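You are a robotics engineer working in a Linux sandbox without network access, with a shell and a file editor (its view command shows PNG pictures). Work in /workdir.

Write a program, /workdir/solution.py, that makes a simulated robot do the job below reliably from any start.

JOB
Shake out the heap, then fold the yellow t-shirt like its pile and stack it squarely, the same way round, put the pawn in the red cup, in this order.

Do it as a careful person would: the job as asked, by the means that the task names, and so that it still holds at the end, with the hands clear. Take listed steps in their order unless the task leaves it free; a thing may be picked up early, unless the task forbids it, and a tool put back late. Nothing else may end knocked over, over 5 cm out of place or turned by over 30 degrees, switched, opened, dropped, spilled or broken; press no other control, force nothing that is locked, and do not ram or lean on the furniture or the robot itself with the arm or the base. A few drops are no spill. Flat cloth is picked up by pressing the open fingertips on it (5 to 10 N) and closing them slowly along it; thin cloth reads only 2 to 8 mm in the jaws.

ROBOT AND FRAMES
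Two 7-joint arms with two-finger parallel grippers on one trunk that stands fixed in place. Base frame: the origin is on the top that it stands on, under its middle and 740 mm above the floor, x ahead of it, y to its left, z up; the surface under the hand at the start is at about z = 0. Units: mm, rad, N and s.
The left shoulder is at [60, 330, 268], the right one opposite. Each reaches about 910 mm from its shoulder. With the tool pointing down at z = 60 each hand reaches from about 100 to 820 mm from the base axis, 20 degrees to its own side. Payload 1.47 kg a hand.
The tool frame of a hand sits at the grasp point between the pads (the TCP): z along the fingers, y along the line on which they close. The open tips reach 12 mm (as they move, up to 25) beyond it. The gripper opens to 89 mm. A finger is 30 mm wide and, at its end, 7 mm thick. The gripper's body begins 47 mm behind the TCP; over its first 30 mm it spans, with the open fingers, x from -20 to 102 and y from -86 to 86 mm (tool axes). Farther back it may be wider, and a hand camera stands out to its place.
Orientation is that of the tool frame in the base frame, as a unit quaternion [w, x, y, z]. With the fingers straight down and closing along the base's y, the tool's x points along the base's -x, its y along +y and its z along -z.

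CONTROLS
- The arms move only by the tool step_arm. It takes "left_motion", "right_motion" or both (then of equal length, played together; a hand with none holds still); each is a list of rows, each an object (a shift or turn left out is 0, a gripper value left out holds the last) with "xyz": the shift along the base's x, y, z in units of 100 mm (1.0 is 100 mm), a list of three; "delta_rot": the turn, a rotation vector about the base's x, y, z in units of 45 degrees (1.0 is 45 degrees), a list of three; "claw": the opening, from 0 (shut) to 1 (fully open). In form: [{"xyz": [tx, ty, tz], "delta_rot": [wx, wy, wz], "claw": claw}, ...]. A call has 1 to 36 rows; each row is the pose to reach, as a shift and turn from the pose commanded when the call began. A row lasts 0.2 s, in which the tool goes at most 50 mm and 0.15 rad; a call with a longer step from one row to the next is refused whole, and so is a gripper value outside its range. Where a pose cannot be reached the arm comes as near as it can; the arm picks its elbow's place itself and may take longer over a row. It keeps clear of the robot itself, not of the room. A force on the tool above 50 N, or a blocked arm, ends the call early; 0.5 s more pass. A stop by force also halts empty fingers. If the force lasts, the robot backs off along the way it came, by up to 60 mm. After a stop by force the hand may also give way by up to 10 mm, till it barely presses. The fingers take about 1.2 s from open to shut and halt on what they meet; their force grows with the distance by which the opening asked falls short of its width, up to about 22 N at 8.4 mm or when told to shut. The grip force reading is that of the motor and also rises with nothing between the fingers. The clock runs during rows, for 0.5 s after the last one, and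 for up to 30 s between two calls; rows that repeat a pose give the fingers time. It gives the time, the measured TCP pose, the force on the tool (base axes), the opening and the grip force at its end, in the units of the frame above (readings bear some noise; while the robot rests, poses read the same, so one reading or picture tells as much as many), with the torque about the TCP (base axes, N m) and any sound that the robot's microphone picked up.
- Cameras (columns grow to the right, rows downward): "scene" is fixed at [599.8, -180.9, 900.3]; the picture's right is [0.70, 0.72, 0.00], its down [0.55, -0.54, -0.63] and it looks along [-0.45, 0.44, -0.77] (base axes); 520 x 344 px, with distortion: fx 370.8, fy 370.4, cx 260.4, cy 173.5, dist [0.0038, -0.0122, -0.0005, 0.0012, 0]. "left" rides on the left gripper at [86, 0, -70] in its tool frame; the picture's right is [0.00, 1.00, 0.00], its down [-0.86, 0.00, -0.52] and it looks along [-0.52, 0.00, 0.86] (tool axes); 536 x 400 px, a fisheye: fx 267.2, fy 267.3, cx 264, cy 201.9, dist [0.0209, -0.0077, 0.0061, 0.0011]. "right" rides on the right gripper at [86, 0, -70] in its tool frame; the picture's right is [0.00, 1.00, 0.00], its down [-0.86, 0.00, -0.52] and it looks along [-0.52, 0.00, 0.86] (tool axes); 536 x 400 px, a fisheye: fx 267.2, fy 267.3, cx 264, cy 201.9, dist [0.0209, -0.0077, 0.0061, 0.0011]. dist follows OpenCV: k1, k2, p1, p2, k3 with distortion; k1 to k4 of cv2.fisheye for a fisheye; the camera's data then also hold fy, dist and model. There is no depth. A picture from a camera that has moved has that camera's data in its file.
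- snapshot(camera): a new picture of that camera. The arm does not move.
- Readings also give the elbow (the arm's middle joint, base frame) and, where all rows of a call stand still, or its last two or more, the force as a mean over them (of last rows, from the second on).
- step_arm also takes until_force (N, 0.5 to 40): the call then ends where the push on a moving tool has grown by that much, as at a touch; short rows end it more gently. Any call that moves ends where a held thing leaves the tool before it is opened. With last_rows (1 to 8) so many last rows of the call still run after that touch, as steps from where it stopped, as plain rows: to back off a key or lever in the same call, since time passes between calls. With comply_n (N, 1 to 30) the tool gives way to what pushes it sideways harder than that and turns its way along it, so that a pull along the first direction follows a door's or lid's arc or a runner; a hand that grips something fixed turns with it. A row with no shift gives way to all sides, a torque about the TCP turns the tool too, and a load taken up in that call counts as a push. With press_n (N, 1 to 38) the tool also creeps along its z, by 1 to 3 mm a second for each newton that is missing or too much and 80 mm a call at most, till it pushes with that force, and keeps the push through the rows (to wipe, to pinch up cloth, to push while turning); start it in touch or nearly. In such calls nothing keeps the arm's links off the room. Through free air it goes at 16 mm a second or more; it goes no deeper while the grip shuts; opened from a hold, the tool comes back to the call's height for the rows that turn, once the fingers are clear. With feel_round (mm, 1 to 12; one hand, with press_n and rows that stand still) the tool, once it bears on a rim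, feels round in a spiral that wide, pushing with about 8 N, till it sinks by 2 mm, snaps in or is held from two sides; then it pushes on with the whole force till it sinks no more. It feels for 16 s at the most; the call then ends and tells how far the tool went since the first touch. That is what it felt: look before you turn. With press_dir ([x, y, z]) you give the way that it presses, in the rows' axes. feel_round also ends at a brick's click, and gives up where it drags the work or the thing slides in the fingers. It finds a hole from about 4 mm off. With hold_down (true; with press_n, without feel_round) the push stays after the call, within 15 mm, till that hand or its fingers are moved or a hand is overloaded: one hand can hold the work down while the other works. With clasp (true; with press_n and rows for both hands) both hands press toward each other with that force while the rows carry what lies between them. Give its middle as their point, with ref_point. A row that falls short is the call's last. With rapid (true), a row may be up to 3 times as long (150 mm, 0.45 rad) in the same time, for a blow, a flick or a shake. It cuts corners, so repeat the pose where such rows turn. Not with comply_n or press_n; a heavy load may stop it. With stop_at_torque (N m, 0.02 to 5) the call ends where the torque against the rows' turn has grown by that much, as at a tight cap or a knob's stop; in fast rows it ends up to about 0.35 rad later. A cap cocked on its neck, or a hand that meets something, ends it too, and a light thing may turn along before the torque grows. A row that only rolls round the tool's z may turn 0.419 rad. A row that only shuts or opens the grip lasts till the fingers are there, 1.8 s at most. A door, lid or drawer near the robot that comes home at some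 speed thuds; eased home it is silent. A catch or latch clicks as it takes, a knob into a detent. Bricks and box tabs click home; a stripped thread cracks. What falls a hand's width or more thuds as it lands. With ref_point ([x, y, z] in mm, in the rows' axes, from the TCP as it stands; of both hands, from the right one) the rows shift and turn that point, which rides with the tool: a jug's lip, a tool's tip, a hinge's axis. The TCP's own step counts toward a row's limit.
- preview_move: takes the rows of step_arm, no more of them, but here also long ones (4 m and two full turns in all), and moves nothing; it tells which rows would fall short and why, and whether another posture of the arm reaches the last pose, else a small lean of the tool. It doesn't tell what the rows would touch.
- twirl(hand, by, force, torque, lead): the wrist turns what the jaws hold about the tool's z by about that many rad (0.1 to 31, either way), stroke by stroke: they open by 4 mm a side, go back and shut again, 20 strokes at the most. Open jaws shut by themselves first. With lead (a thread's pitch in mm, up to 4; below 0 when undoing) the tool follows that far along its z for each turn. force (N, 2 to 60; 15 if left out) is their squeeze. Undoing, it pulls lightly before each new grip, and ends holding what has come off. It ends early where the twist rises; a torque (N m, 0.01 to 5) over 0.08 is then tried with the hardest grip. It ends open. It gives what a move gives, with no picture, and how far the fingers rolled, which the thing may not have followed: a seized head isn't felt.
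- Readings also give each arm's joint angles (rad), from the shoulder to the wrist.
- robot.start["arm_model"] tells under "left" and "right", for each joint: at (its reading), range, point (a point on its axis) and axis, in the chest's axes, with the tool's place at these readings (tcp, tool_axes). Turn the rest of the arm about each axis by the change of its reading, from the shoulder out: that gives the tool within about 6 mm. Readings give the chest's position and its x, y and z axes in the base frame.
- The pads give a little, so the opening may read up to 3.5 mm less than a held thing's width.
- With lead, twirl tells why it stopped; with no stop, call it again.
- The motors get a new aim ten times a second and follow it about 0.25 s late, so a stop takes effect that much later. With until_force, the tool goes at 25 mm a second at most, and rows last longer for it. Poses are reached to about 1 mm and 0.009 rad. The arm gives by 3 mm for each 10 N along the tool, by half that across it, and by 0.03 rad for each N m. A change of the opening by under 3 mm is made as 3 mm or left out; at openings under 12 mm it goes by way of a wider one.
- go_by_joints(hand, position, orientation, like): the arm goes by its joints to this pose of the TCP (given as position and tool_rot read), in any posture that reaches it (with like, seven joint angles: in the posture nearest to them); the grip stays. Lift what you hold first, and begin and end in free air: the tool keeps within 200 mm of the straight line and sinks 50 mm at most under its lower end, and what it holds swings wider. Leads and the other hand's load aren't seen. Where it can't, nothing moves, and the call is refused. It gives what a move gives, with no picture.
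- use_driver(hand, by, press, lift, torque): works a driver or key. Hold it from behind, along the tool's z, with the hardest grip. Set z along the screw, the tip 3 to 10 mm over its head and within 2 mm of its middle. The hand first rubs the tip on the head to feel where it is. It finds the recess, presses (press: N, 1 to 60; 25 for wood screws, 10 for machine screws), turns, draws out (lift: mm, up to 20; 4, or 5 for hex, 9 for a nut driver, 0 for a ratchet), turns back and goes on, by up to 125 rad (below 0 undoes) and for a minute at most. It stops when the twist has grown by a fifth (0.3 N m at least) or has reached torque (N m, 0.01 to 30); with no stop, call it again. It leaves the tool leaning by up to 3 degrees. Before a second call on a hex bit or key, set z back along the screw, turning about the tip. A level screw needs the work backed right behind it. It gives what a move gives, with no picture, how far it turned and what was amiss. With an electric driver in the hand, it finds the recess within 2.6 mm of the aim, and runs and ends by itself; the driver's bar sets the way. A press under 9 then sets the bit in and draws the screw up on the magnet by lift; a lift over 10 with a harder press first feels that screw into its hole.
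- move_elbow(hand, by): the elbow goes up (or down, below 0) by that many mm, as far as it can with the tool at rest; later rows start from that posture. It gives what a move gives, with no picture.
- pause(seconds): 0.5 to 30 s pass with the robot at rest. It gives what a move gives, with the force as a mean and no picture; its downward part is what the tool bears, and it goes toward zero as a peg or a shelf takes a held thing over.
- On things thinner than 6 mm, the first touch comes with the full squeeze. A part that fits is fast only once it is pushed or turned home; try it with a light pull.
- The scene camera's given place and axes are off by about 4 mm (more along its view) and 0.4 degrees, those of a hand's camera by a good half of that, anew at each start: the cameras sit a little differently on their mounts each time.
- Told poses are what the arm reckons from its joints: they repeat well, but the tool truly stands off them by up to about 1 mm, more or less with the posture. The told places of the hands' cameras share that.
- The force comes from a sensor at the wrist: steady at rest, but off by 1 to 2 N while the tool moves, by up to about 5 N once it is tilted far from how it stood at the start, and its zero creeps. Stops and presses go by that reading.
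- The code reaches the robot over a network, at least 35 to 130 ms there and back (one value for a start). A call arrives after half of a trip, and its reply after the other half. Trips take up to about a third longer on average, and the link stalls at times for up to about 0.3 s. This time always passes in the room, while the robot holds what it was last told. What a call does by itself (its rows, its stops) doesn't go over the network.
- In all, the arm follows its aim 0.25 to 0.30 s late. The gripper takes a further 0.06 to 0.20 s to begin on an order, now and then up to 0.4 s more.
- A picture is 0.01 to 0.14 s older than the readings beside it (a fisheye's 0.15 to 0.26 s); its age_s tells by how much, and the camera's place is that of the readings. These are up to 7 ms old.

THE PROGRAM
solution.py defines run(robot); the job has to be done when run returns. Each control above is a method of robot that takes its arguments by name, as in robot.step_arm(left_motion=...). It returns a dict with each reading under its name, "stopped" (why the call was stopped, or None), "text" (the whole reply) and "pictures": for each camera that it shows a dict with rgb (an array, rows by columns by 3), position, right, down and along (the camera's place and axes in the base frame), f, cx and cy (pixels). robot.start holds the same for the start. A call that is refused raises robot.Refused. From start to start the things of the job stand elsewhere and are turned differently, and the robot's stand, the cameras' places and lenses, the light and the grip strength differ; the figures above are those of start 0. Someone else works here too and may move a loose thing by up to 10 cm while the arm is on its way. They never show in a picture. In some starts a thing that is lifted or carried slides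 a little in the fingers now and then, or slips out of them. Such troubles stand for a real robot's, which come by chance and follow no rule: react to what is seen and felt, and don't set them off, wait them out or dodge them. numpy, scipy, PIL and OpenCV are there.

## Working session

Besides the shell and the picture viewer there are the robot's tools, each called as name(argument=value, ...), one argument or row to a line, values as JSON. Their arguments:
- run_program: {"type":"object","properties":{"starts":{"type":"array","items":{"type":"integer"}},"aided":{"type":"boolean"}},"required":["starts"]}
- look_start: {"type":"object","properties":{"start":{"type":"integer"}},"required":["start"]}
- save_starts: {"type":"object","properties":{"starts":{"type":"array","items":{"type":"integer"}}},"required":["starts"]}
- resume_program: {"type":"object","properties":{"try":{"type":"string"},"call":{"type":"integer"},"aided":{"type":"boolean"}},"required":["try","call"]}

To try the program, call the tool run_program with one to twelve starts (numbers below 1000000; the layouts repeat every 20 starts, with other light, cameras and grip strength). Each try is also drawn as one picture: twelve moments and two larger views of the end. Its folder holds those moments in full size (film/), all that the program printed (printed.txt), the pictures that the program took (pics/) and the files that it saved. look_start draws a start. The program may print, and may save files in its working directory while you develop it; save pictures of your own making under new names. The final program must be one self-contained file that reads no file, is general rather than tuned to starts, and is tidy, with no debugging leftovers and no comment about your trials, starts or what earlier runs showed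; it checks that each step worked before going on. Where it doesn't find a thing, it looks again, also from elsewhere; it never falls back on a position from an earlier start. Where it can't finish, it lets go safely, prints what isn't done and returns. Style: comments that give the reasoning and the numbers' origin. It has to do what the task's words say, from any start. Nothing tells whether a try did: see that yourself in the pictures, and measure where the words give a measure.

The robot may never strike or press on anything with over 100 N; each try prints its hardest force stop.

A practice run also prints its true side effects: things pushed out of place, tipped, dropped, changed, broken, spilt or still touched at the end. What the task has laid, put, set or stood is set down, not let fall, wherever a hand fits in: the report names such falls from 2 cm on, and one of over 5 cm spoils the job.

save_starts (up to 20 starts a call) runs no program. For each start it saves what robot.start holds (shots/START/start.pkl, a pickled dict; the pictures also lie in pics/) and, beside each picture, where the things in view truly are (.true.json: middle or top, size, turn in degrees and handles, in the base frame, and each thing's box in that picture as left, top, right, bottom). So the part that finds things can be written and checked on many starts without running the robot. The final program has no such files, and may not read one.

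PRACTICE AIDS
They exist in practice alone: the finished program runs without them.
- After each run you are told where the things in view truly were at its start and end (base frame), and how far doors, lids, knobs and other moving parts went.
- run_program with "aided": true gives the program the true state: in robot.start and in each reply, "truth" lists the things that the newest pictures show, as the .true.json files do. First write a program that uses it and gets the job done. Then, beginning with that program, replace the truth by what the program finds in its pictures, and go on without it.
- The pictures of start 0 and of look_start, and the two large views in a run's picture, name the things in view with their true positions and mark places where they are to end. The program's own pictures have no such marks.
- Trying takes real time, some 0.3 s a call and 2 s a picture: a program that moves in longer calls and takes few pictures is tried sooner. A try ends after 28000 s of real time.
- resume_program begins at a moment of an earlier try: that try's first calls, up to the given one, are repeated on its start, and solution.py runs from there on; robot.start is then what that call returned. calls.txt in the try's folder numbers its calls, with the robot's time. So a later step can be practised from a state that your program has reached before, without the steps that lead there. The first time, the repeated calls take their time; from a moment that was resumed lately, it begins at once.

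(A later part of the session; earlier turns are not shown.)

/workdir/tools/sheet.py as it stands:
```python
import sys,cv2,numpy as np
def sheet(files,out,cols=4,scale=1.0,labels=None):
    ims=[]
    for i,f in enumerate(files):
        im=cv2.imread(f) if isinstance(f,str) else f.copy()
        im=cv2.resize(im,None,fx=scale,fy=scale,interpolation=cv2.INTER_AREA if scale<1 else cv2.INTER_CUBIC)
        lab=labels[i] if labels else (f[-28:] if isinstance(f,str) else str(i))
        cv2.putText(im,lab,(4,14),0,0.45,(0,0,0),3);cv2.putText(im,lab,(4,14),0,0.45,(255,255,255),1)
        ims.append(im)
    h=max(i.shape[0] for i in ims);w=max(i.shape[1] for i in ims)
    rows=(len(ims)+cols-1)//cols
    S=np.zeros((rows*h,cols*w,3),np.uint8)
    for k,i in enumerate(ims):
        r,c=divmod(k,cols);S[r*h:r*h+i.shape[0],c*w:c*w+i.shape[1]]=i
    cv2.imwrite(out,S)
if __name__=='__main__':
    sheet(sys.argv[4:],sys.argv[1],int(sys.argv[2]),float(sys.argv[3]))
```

View /workdir/view/strip25.png

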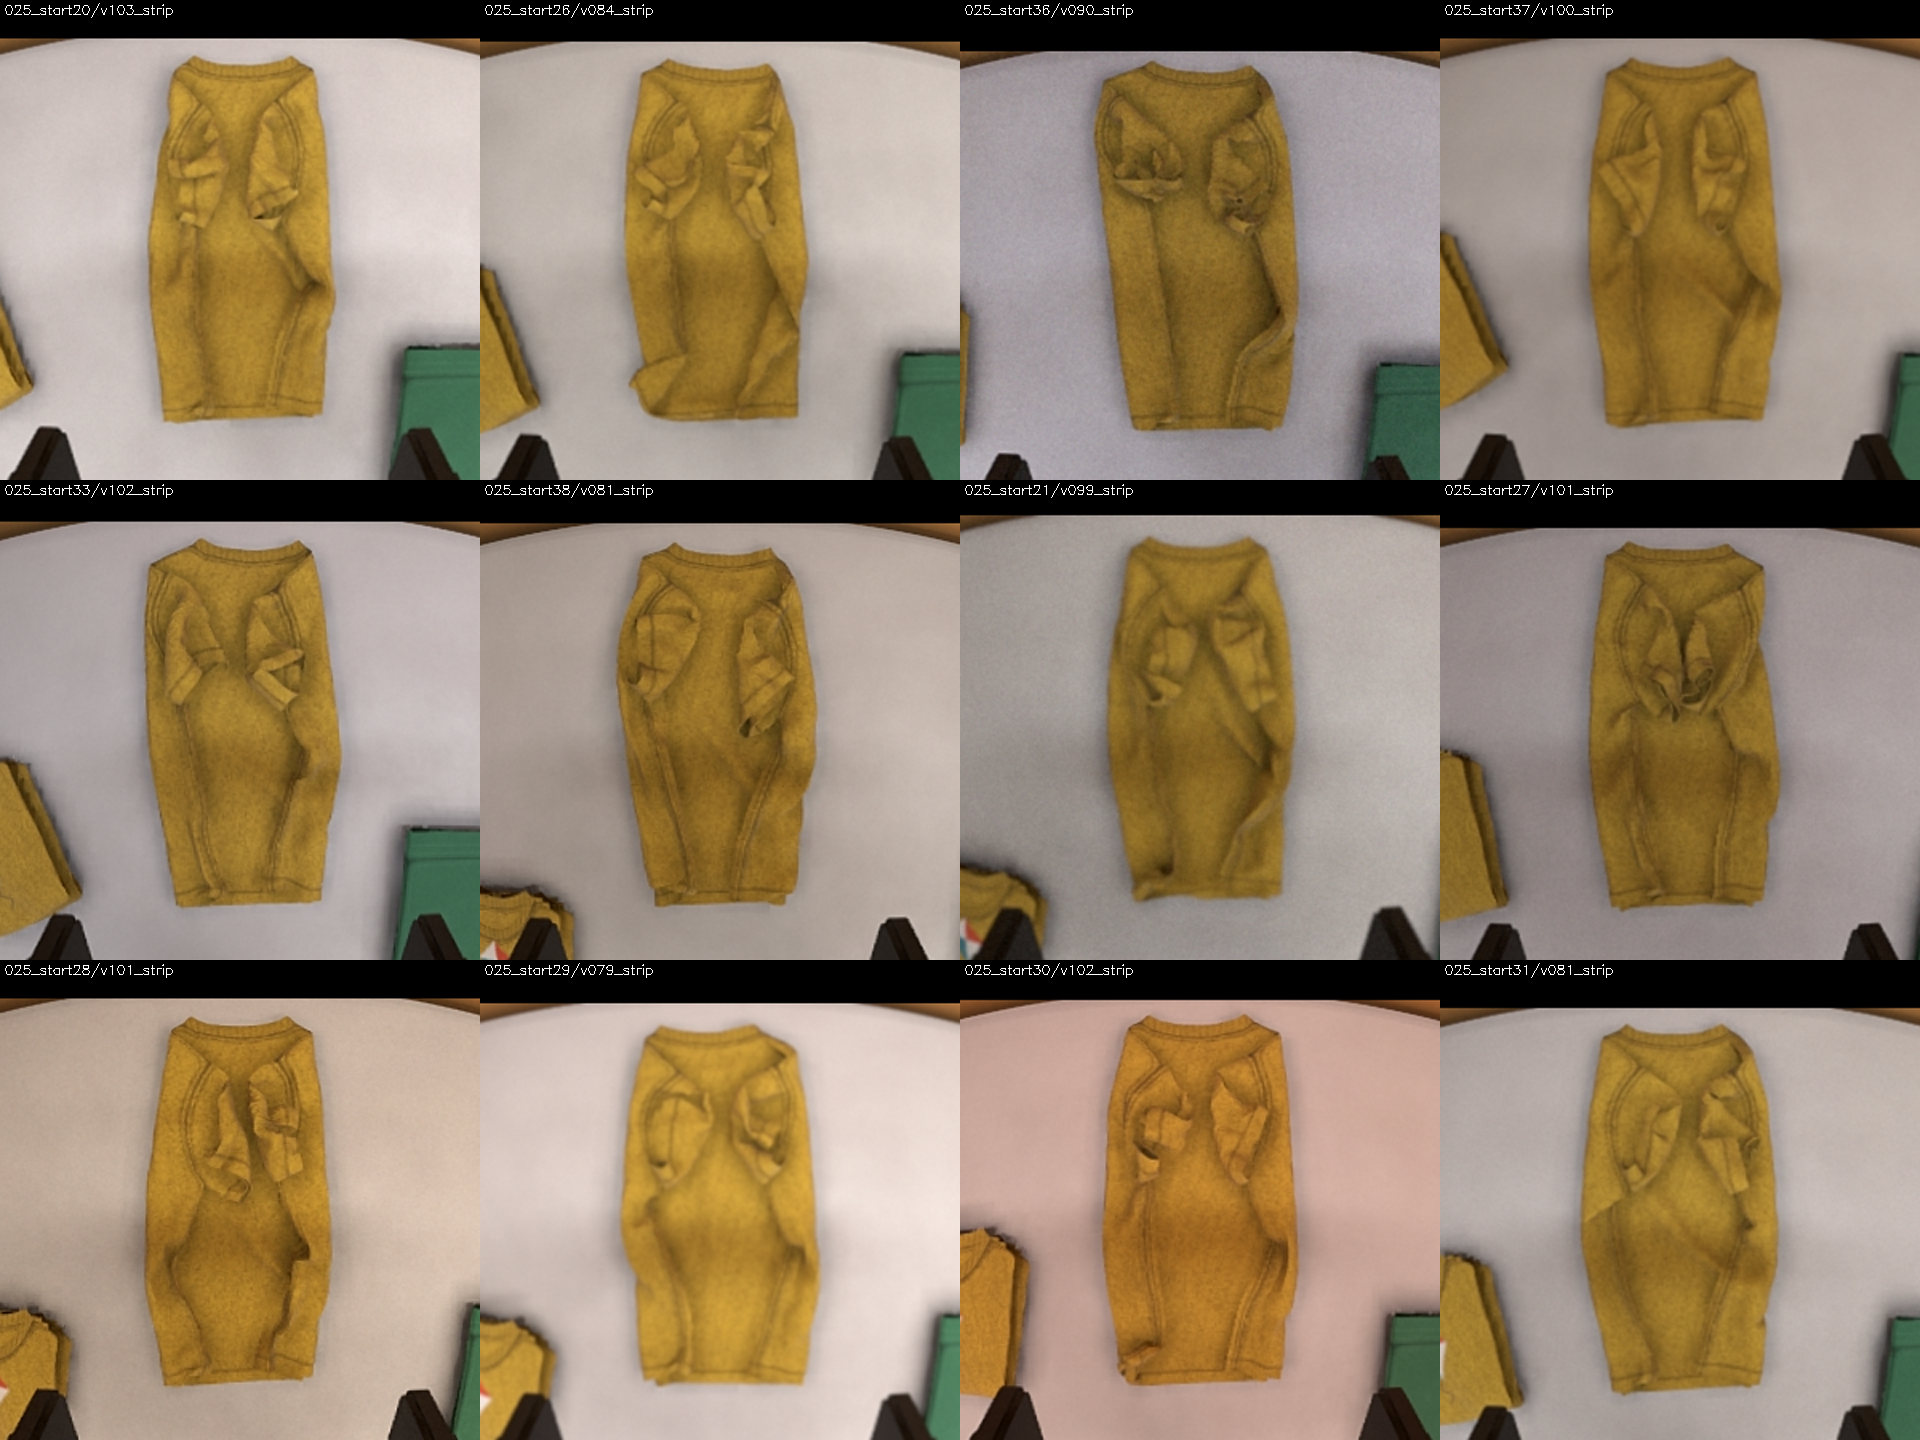

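View /workdir/view/side25.png

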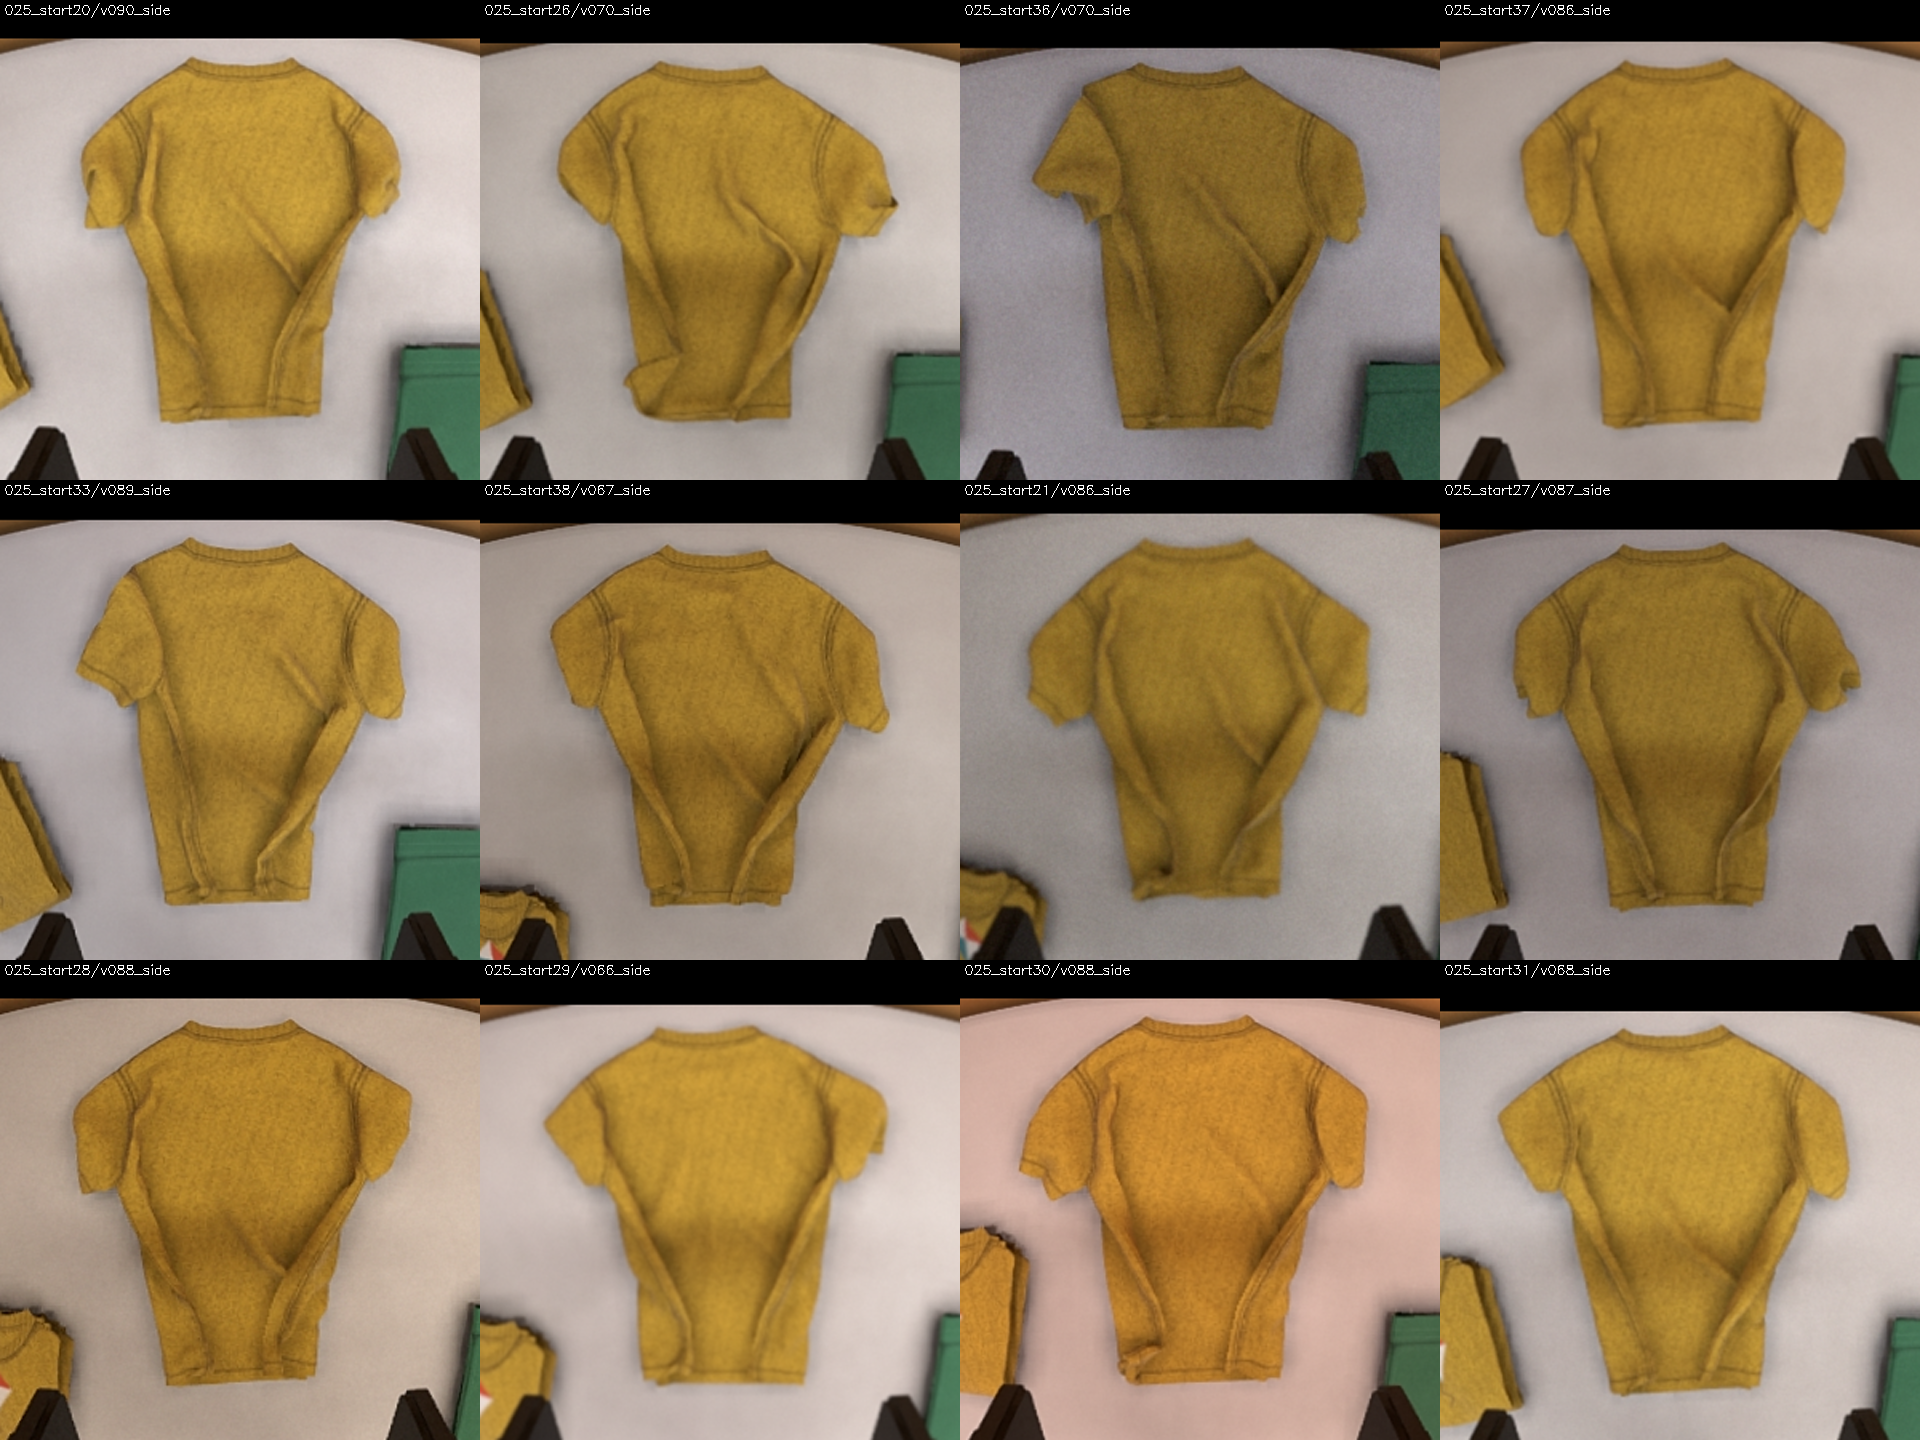

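```bash
cd /workdir; grep -B16 -A4 "SETBACK stopped" runs/025_start38/log.txt | cut -c1-300; echo; grep -A22 "^things" runs/025_start28/log.txt | cut -c1-330 | head -24;  grep -B3 -A3 "SETBACK" runs/025_start28/log.txt | cut -c1-380 | tail -8
```

```text
rope [486, -58] [22, -97] 348.33
[160] t=325.1 r=2075 swing L[487, -65, 124, 13, 0, 0] F[0, 0, 0] o=88.8 q=[0.7, 0.4, 0.0, 1.7, -0.0, 1.0, 1.0]  
[161] t=326.8 r=2084 pinch L[488, -66, 6, 13, 0, 0] F[0, 0, 3] o=30.4 q=[0.7, 0.6, 0.0, 1.8, -0.0, 0.8, 1.0]  
[162] t=328.8 r=2098 pinch L[493, -80, 5, 13, 0, 0] F[-1, 2, 7] o=3.2 q=[0.7, 0.7, 0.0, 1.7, -0.0, 0.8, 1.0]  
[163] t=331.9 r=2116 hang_taut L[422, -10, 406, 13, 0, -15] F[-1, 1, 0] o=2.8 q=[0.6, -0.0, 0.0, 1.6, 0.2, 1.5, 0.9] R[424, -318, 410, -36, 0, 15] F[1, 0, 0] o=2.3 q=[-0.2, -0.3, 0.0, 1.8, 0.3, 1.7, 0.5]  
[164] t=333.0 r=2121 hang_taut L[424, -2, 410, 13, 0, -15] F[-1, 1, 0] o=2.8 q=[0.6, -0.1, 0.0, 1.6, 0.2, 1.5, 0.8] R[425, -329, 410, -36, 0, 15] F[1, 0, 0] o=2.3 q=[-0.2, -0.3, 0.0, 1.8, 0.3, 1.7, 0.5]  
[165] t=334.1 r=2126 hang_taut L[424, 8, 410, 13, 0, -15] F[0, 0, 0] o=2.8 q=[0.6, -0.1, 0.0, 1.6, 0.2, 1.5, 0.8] R[424, -337, 410, -36, 0, 15] F[1, 0, 0] o=2.3 q=[-0.2, -0.3, 0.0, 1.8, 0.3, 1.7, 0.4]  
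[166] t=335.2 r=2131 hang_taut L[424, 15, 410, 13, -4, -15] F[0, 0, 0] o=2.8 q=[0.6, -0.0, -0.0, 1.5, 0.3, 1.6, 0.8] R[423, -347, 409, -36, -4, 15] F[1, 1, 0] o=2.3 q=[-0.2, -0.2, -0.0, 1.7, 0.2, 1.8, 0.4]  
[167] t=336.2 r=2137 hang_taut L[424, 25, 410, 13, -4, -15] F[-1, -2, -1] o=2.8 q=[0.6, -0.0, -0.0, 1.5, 0.3, 1.6, 0.8] R[424, -355, 410, -36, -4, 15] F[1, 2, 0] o=2.3 q=[-0.2, -0.2, -0.0, 1.7, 0.2, 1.8, 0.4]  
[168] t=337.1 r=2142 hang_taut L[424, 18, 409, 13, -4, -15] F[-1, 0, 0] o=2.8 q=[0.6, -0.0, -0.0, 1.5, 0.3, 1.6, 0.8] R[425, -348, 410, -36, -4, 16] F[1, 1, 0] o=2.3 q=[-0.2, -0.2, -0.0, 1.7, 0.2, 1.8, 0.4]  
half 182.96
[169] t=340.2 r=2156 shake L[424, 19, 409, 13, -4, -15] F[0, 0, 0] o=2.8 q=[0.5, -0.0, 0.0, 1.5, 0.3, 1.6, 0.8] R[424, -347, 410, -36, -4, 15] F[2, 1, 0] o=2.3 q=[-0.2, -0.2, -0.0, 1.7, 0.2, 1.8, 0.4]  
[170] t=343.9 r=2175 lay_by_tips L[563, 18, 20, 13, 4, -15] F[-1, 0, 0] o=2.8 q=[0.6, 0.5, -0.1, 1.9, 0.5, 0.5, 0.4] R[564, -348, 20, -36, 4, 15] F[1, 1, 1] o=2.3 q=[-0.2, 0.4, 0.1, 2.1, 0.4, 0.6, 0.2]  
[171] t=345.7 r=2183 release L[564, 30, 89, 13, 4, -15] F[-1, 1, 0] o=29.7 q=[0.6, 0.4, -0.1, 1.9, 0.4, 0.7, 0.4] R[564, -361, 88, -36, 4, 15] F[1, 0, 0] o=30.4 q=[-0.2, 0.3, 0.0, 2.1, 0.4, 0.8, 0.2]  
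[172] t=347.2 r=2185 rise L[564, 30, 120, 13, 4, -15] F[-1, 1, 0] o=88.3 q=[0.6, 0.3, -0.1, 1.9, 0.4, 0.7, 0.4] R[564, -361, 120, -36, 4, 15] F[1, 0, 0] o=88.3 q=[-0.2, 0.2, 0.0, 2.1, 0.3, 0.9, 0.2]  
[173] t=349.0 r=2188 swing L[464, 176, 289, 7, 8, -24] F[-1, 1, 0] o=88.3 q=[0.5, -0.4, -0.3, 2.3, 0.3, 1.0, 0.2] ey=374 STOP stopped (left hand): the arm was blocked (forearm on something outside); the commanded pose is now the measure
SETBACK stopped (left hand): the arm was blocked (forearm on something outside); the commanded pose is now the measured one
[174] t=351.1 r=2190 put_down L[465, 177, 290, 7, 8, -24] F[-1, 1, 0] o=40.0 q=[0.5, -0.4, -0.3, 2.3, 0.3, 1.0, 0.2] R[564, -360, 120, -36, 4, 15] F[1, 0, 0] o=39.6 q=[-0.2, 0.2, 0.0, 2.1, 0.3, 0.9, 0.2] ey=374 
[175] t=352.5 r=2191 rise L[464, 176, 290, 7, 4, -24] F[-1, 1, 0] o=88.8 q=[0.5, -0.3, -0.3, 2.2, 0.3, 1.1, 0.2] R[564, -360, 120, -36, 4, 15] F[1, 0, 0] o=88.8 q=[-0.2, 0.2, 0.0, 2.1, 0.3, 0.9, 0.2] ey=368 
[176] t=354.0 r=2192 swing L[571, 335, 470, 0, 30, 0] F[-1, 1, 0] o=88.8 q=[-0.0, -0.3, -0.0, 1.8, 0.0, 1.1, -0.0]  
[177] t=355.8 r=2194 swing R[439, -220, 407, 0, 14, 0] F[0, 0, 0] o=88.8 q=[0.3, -0.4, 0.1, 2.0, -0.1, 1.4, 0.3]  

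things (array([164.2  , 213.575]), None) [283, 381]
plan 21.41 right [164, 214, 15, 90, 0, 6] [283, 381, 15, 45, 4, 4]
plan 27.93 right [164, 214, 16, 90, 0, 12] [283, 381, 16, 60, 6, 10]
plan 28.85 right [164, 214, 15, 75, 2, 6] [283, 381, 15, 45, 4, 4]
[145] t=264.4 r=1794 swing L[571, 335, 470, 0, 30, 0] F[-1, 0, -1] o=88.4 q=[-0.0, -0.3, 0.0, 1.8, 0.0, 1.1, -0.0]  
[146] t=267.1 r=1797 swing R[331, 129, 200, 60, 0, 0] F[0, 0, 0] o=88.9 q=[0.8, 0.2, 0.2, 1.8, -0.1, 1.1, 0.0]  
[147] preview every row is in reach
[148] t=270.5 r=1803 take_pawn R[164, 209, 65, 90, 0, 6] F[0, 0, 0] o=60.1 q=[1.0, 0.4, 0.4, 2.0, -0.2, 0.7, -0.1]  
[149] t=273.2 r=1806 take_pawn R[164, 213, 14, 90, 0, 6] F[0, 0, 0] o=60.1 q=[1.1, 0.5, 0.3, 2.0, -0.3, 0.6, -0.0]  
[150] t=274.7 r=1808 take_pawn R[164, 213, 15, 90, 0, 6] F[0, 0, 0] o=23.5 q=[1.1, 0.5, 0.3, 2.0, -0.3, 0.6, -0.0]  
[151] t=276.3 r=1811 take_pawn R[164, 203, 114, 90, 0, 6] F[0, 0, 0] o=23.5 q=[1.0, 0.3, 0.4, 2.0, -0.1, 0.8, -0.1]  
[152] t=278.2 r=1814 peer_at_cup R[248, 346, 143, 45, 4, 5] F[0, 0, -1] o=23.5 q=[1.2, 0.8, 0.2, 1.0, -0.2, 1.2, 0.6]  
[153] snap right peer_at_cup {'own_corners': [[368, 101, 49], [366, 8, 35], [234, 49, 52], [289, 101, 60]], 'neck': [352, 55, 54], 'top_z': 77, 'lies_open': 0.27}
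peer [283, 381] [283, 386] [('pawn', [249.0, 346.0]), ('red cup', [281.0, 384.0])]
[154] t=279.9 r=1819 set_pawn R[276, 377, 121, 45, 4, 4] F[0, 0, 0] o=23.5 q=[1.3, 1.2, 0.1, 0.4, -0.2, 1.4, 0.5]   NOTE right hand out of reach, approached as far as the arm can: row 3 (row 3: the arm is stretched; short by 15.0 mm and 0.0 rad)
[155] t=282.5 r=1824 set_pawn R[164, 213, 93, 90, 0, 6] F[0, 0, 0] o=23.5 q=[1.1, 0.3, 0.3, 2.0, -0.1, 0.7, -0.1]  
[156] t=286.6 r=1833 set_pawn R[164, 214, 15, 90, 0, 6] F[0, 0, 0] o=23.5 q=[1.2, 0.5, 0.2, 2.0, -0.2, 0.6, -0.1]  STOP stopped in row 17 (right hand): the force on the tool changed by as much as was asked; the commanded pose now 
down 0.27
[157] t=288.2 r=1836 set_pawn R[164, 214, 15, 90, 0, 6] F[0, 0, 0] o=33.7 q=[1.2, 0.5, 0.2, 2.0, -0.2, 0.6, -0.1]  
[158] t=289.7 r=1838 set_pawn R[164, 214, 110, 90, 0, 6] F[0, 0, 0] o=33.7 q=[1.1, 0.3, 0.3, 2.0, -0.1, 0.8, -0.1]  
SETBACK the arms cannot get there
[159] t=291.0 r=1840 rise R[164, 214, 120, 90, 0, 6] F[0, 0, 0] o=88.9 q=[1.1, 0.3, 0.3, 2.0, -0.1, 0.8, -0.1]  
[160] t=293.0 r=1843 put_down L[570, 335, 471, 0, 30, 0] F[-1, 0, -1] o=40.0 q=[-0.0, -0.3, 0.0, 1.8, 0.0, 1.1, -0.0] R[164, 214, 120, 90, 0, 6] F[0, 0, 0] o=39.6 q=[1.1, 0.3, 0.3, 2.0, -0.1, 0.8, -0.1]  
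--
--
down 3.87
[176] t=324.6 r=1895 set_pawn R[283, 386, 19, 45, 4, 4] F[0, 0, 0] o=33.7 q=[1.3, 1.4, -0.0, 0.4, -0.0, 1.3, 0.5]  
[177] t=325.7 r=1897 set_pawn R[284, 384, 46, 45, 4, 4] F[0, 0, 0] o=33.7 q=[1.3, 1.3, -0.0, 0.4, -0.0, 1.3, 0.5]   NOTE right hand out of reach, approached as far as the arm can: row 2 (row 2: the arm is stretched; short by 9.0 mm and 0.0 rad)
SETBACK the arms cannot get there
[178] t=327.3 r=1899 rise R[283, 384, 120, 45, 11, 8] F[0, 0, 0] o=88.9 q=[1.4, 1.0, -0.1, 0.9, -0.1, 1.1, 0.6]  
[179] t=329.2 r=1902 put_down L[570, 335, 470, 0, 30, 0] F[-1, 0, 0] o=39.6 q=[-0.0, -0.3, 0.0, 1.8, 0.0, 1.1, -0.0] R[283, 384, 120, 45, 11, 8] F[0, 0, 0] o=40.5 q=[1.4, 1.0, -0.1, 0.9, -0.1, 1.1, 0.6]  
[180] t=330.8 r=1904 rise L[570, 335, 470, 0, 30, 0] F[-1, 0, 0] o=88.4 q=[-0.0, -0.3, 0.0, 1.8, 0.0, 1.1, -0.0] R[283, 384, 120, 45, 11, 8] F[0, 0, 0] o=88.9 q=[1.4, 1.0, -0.1, 0.9, -0.1, 1.1, 0.6]  
```

```bash
cd /workdir; python3 tools/sheet.py view/r30.png 4 0.9 $(ls runs/025_start30/v*_{spread,rope}.png | sort | tail -9) $(ls runs/025_start38/v*_{spread,rope}.png | sort | tail -7)
```

```text
(no output)
```

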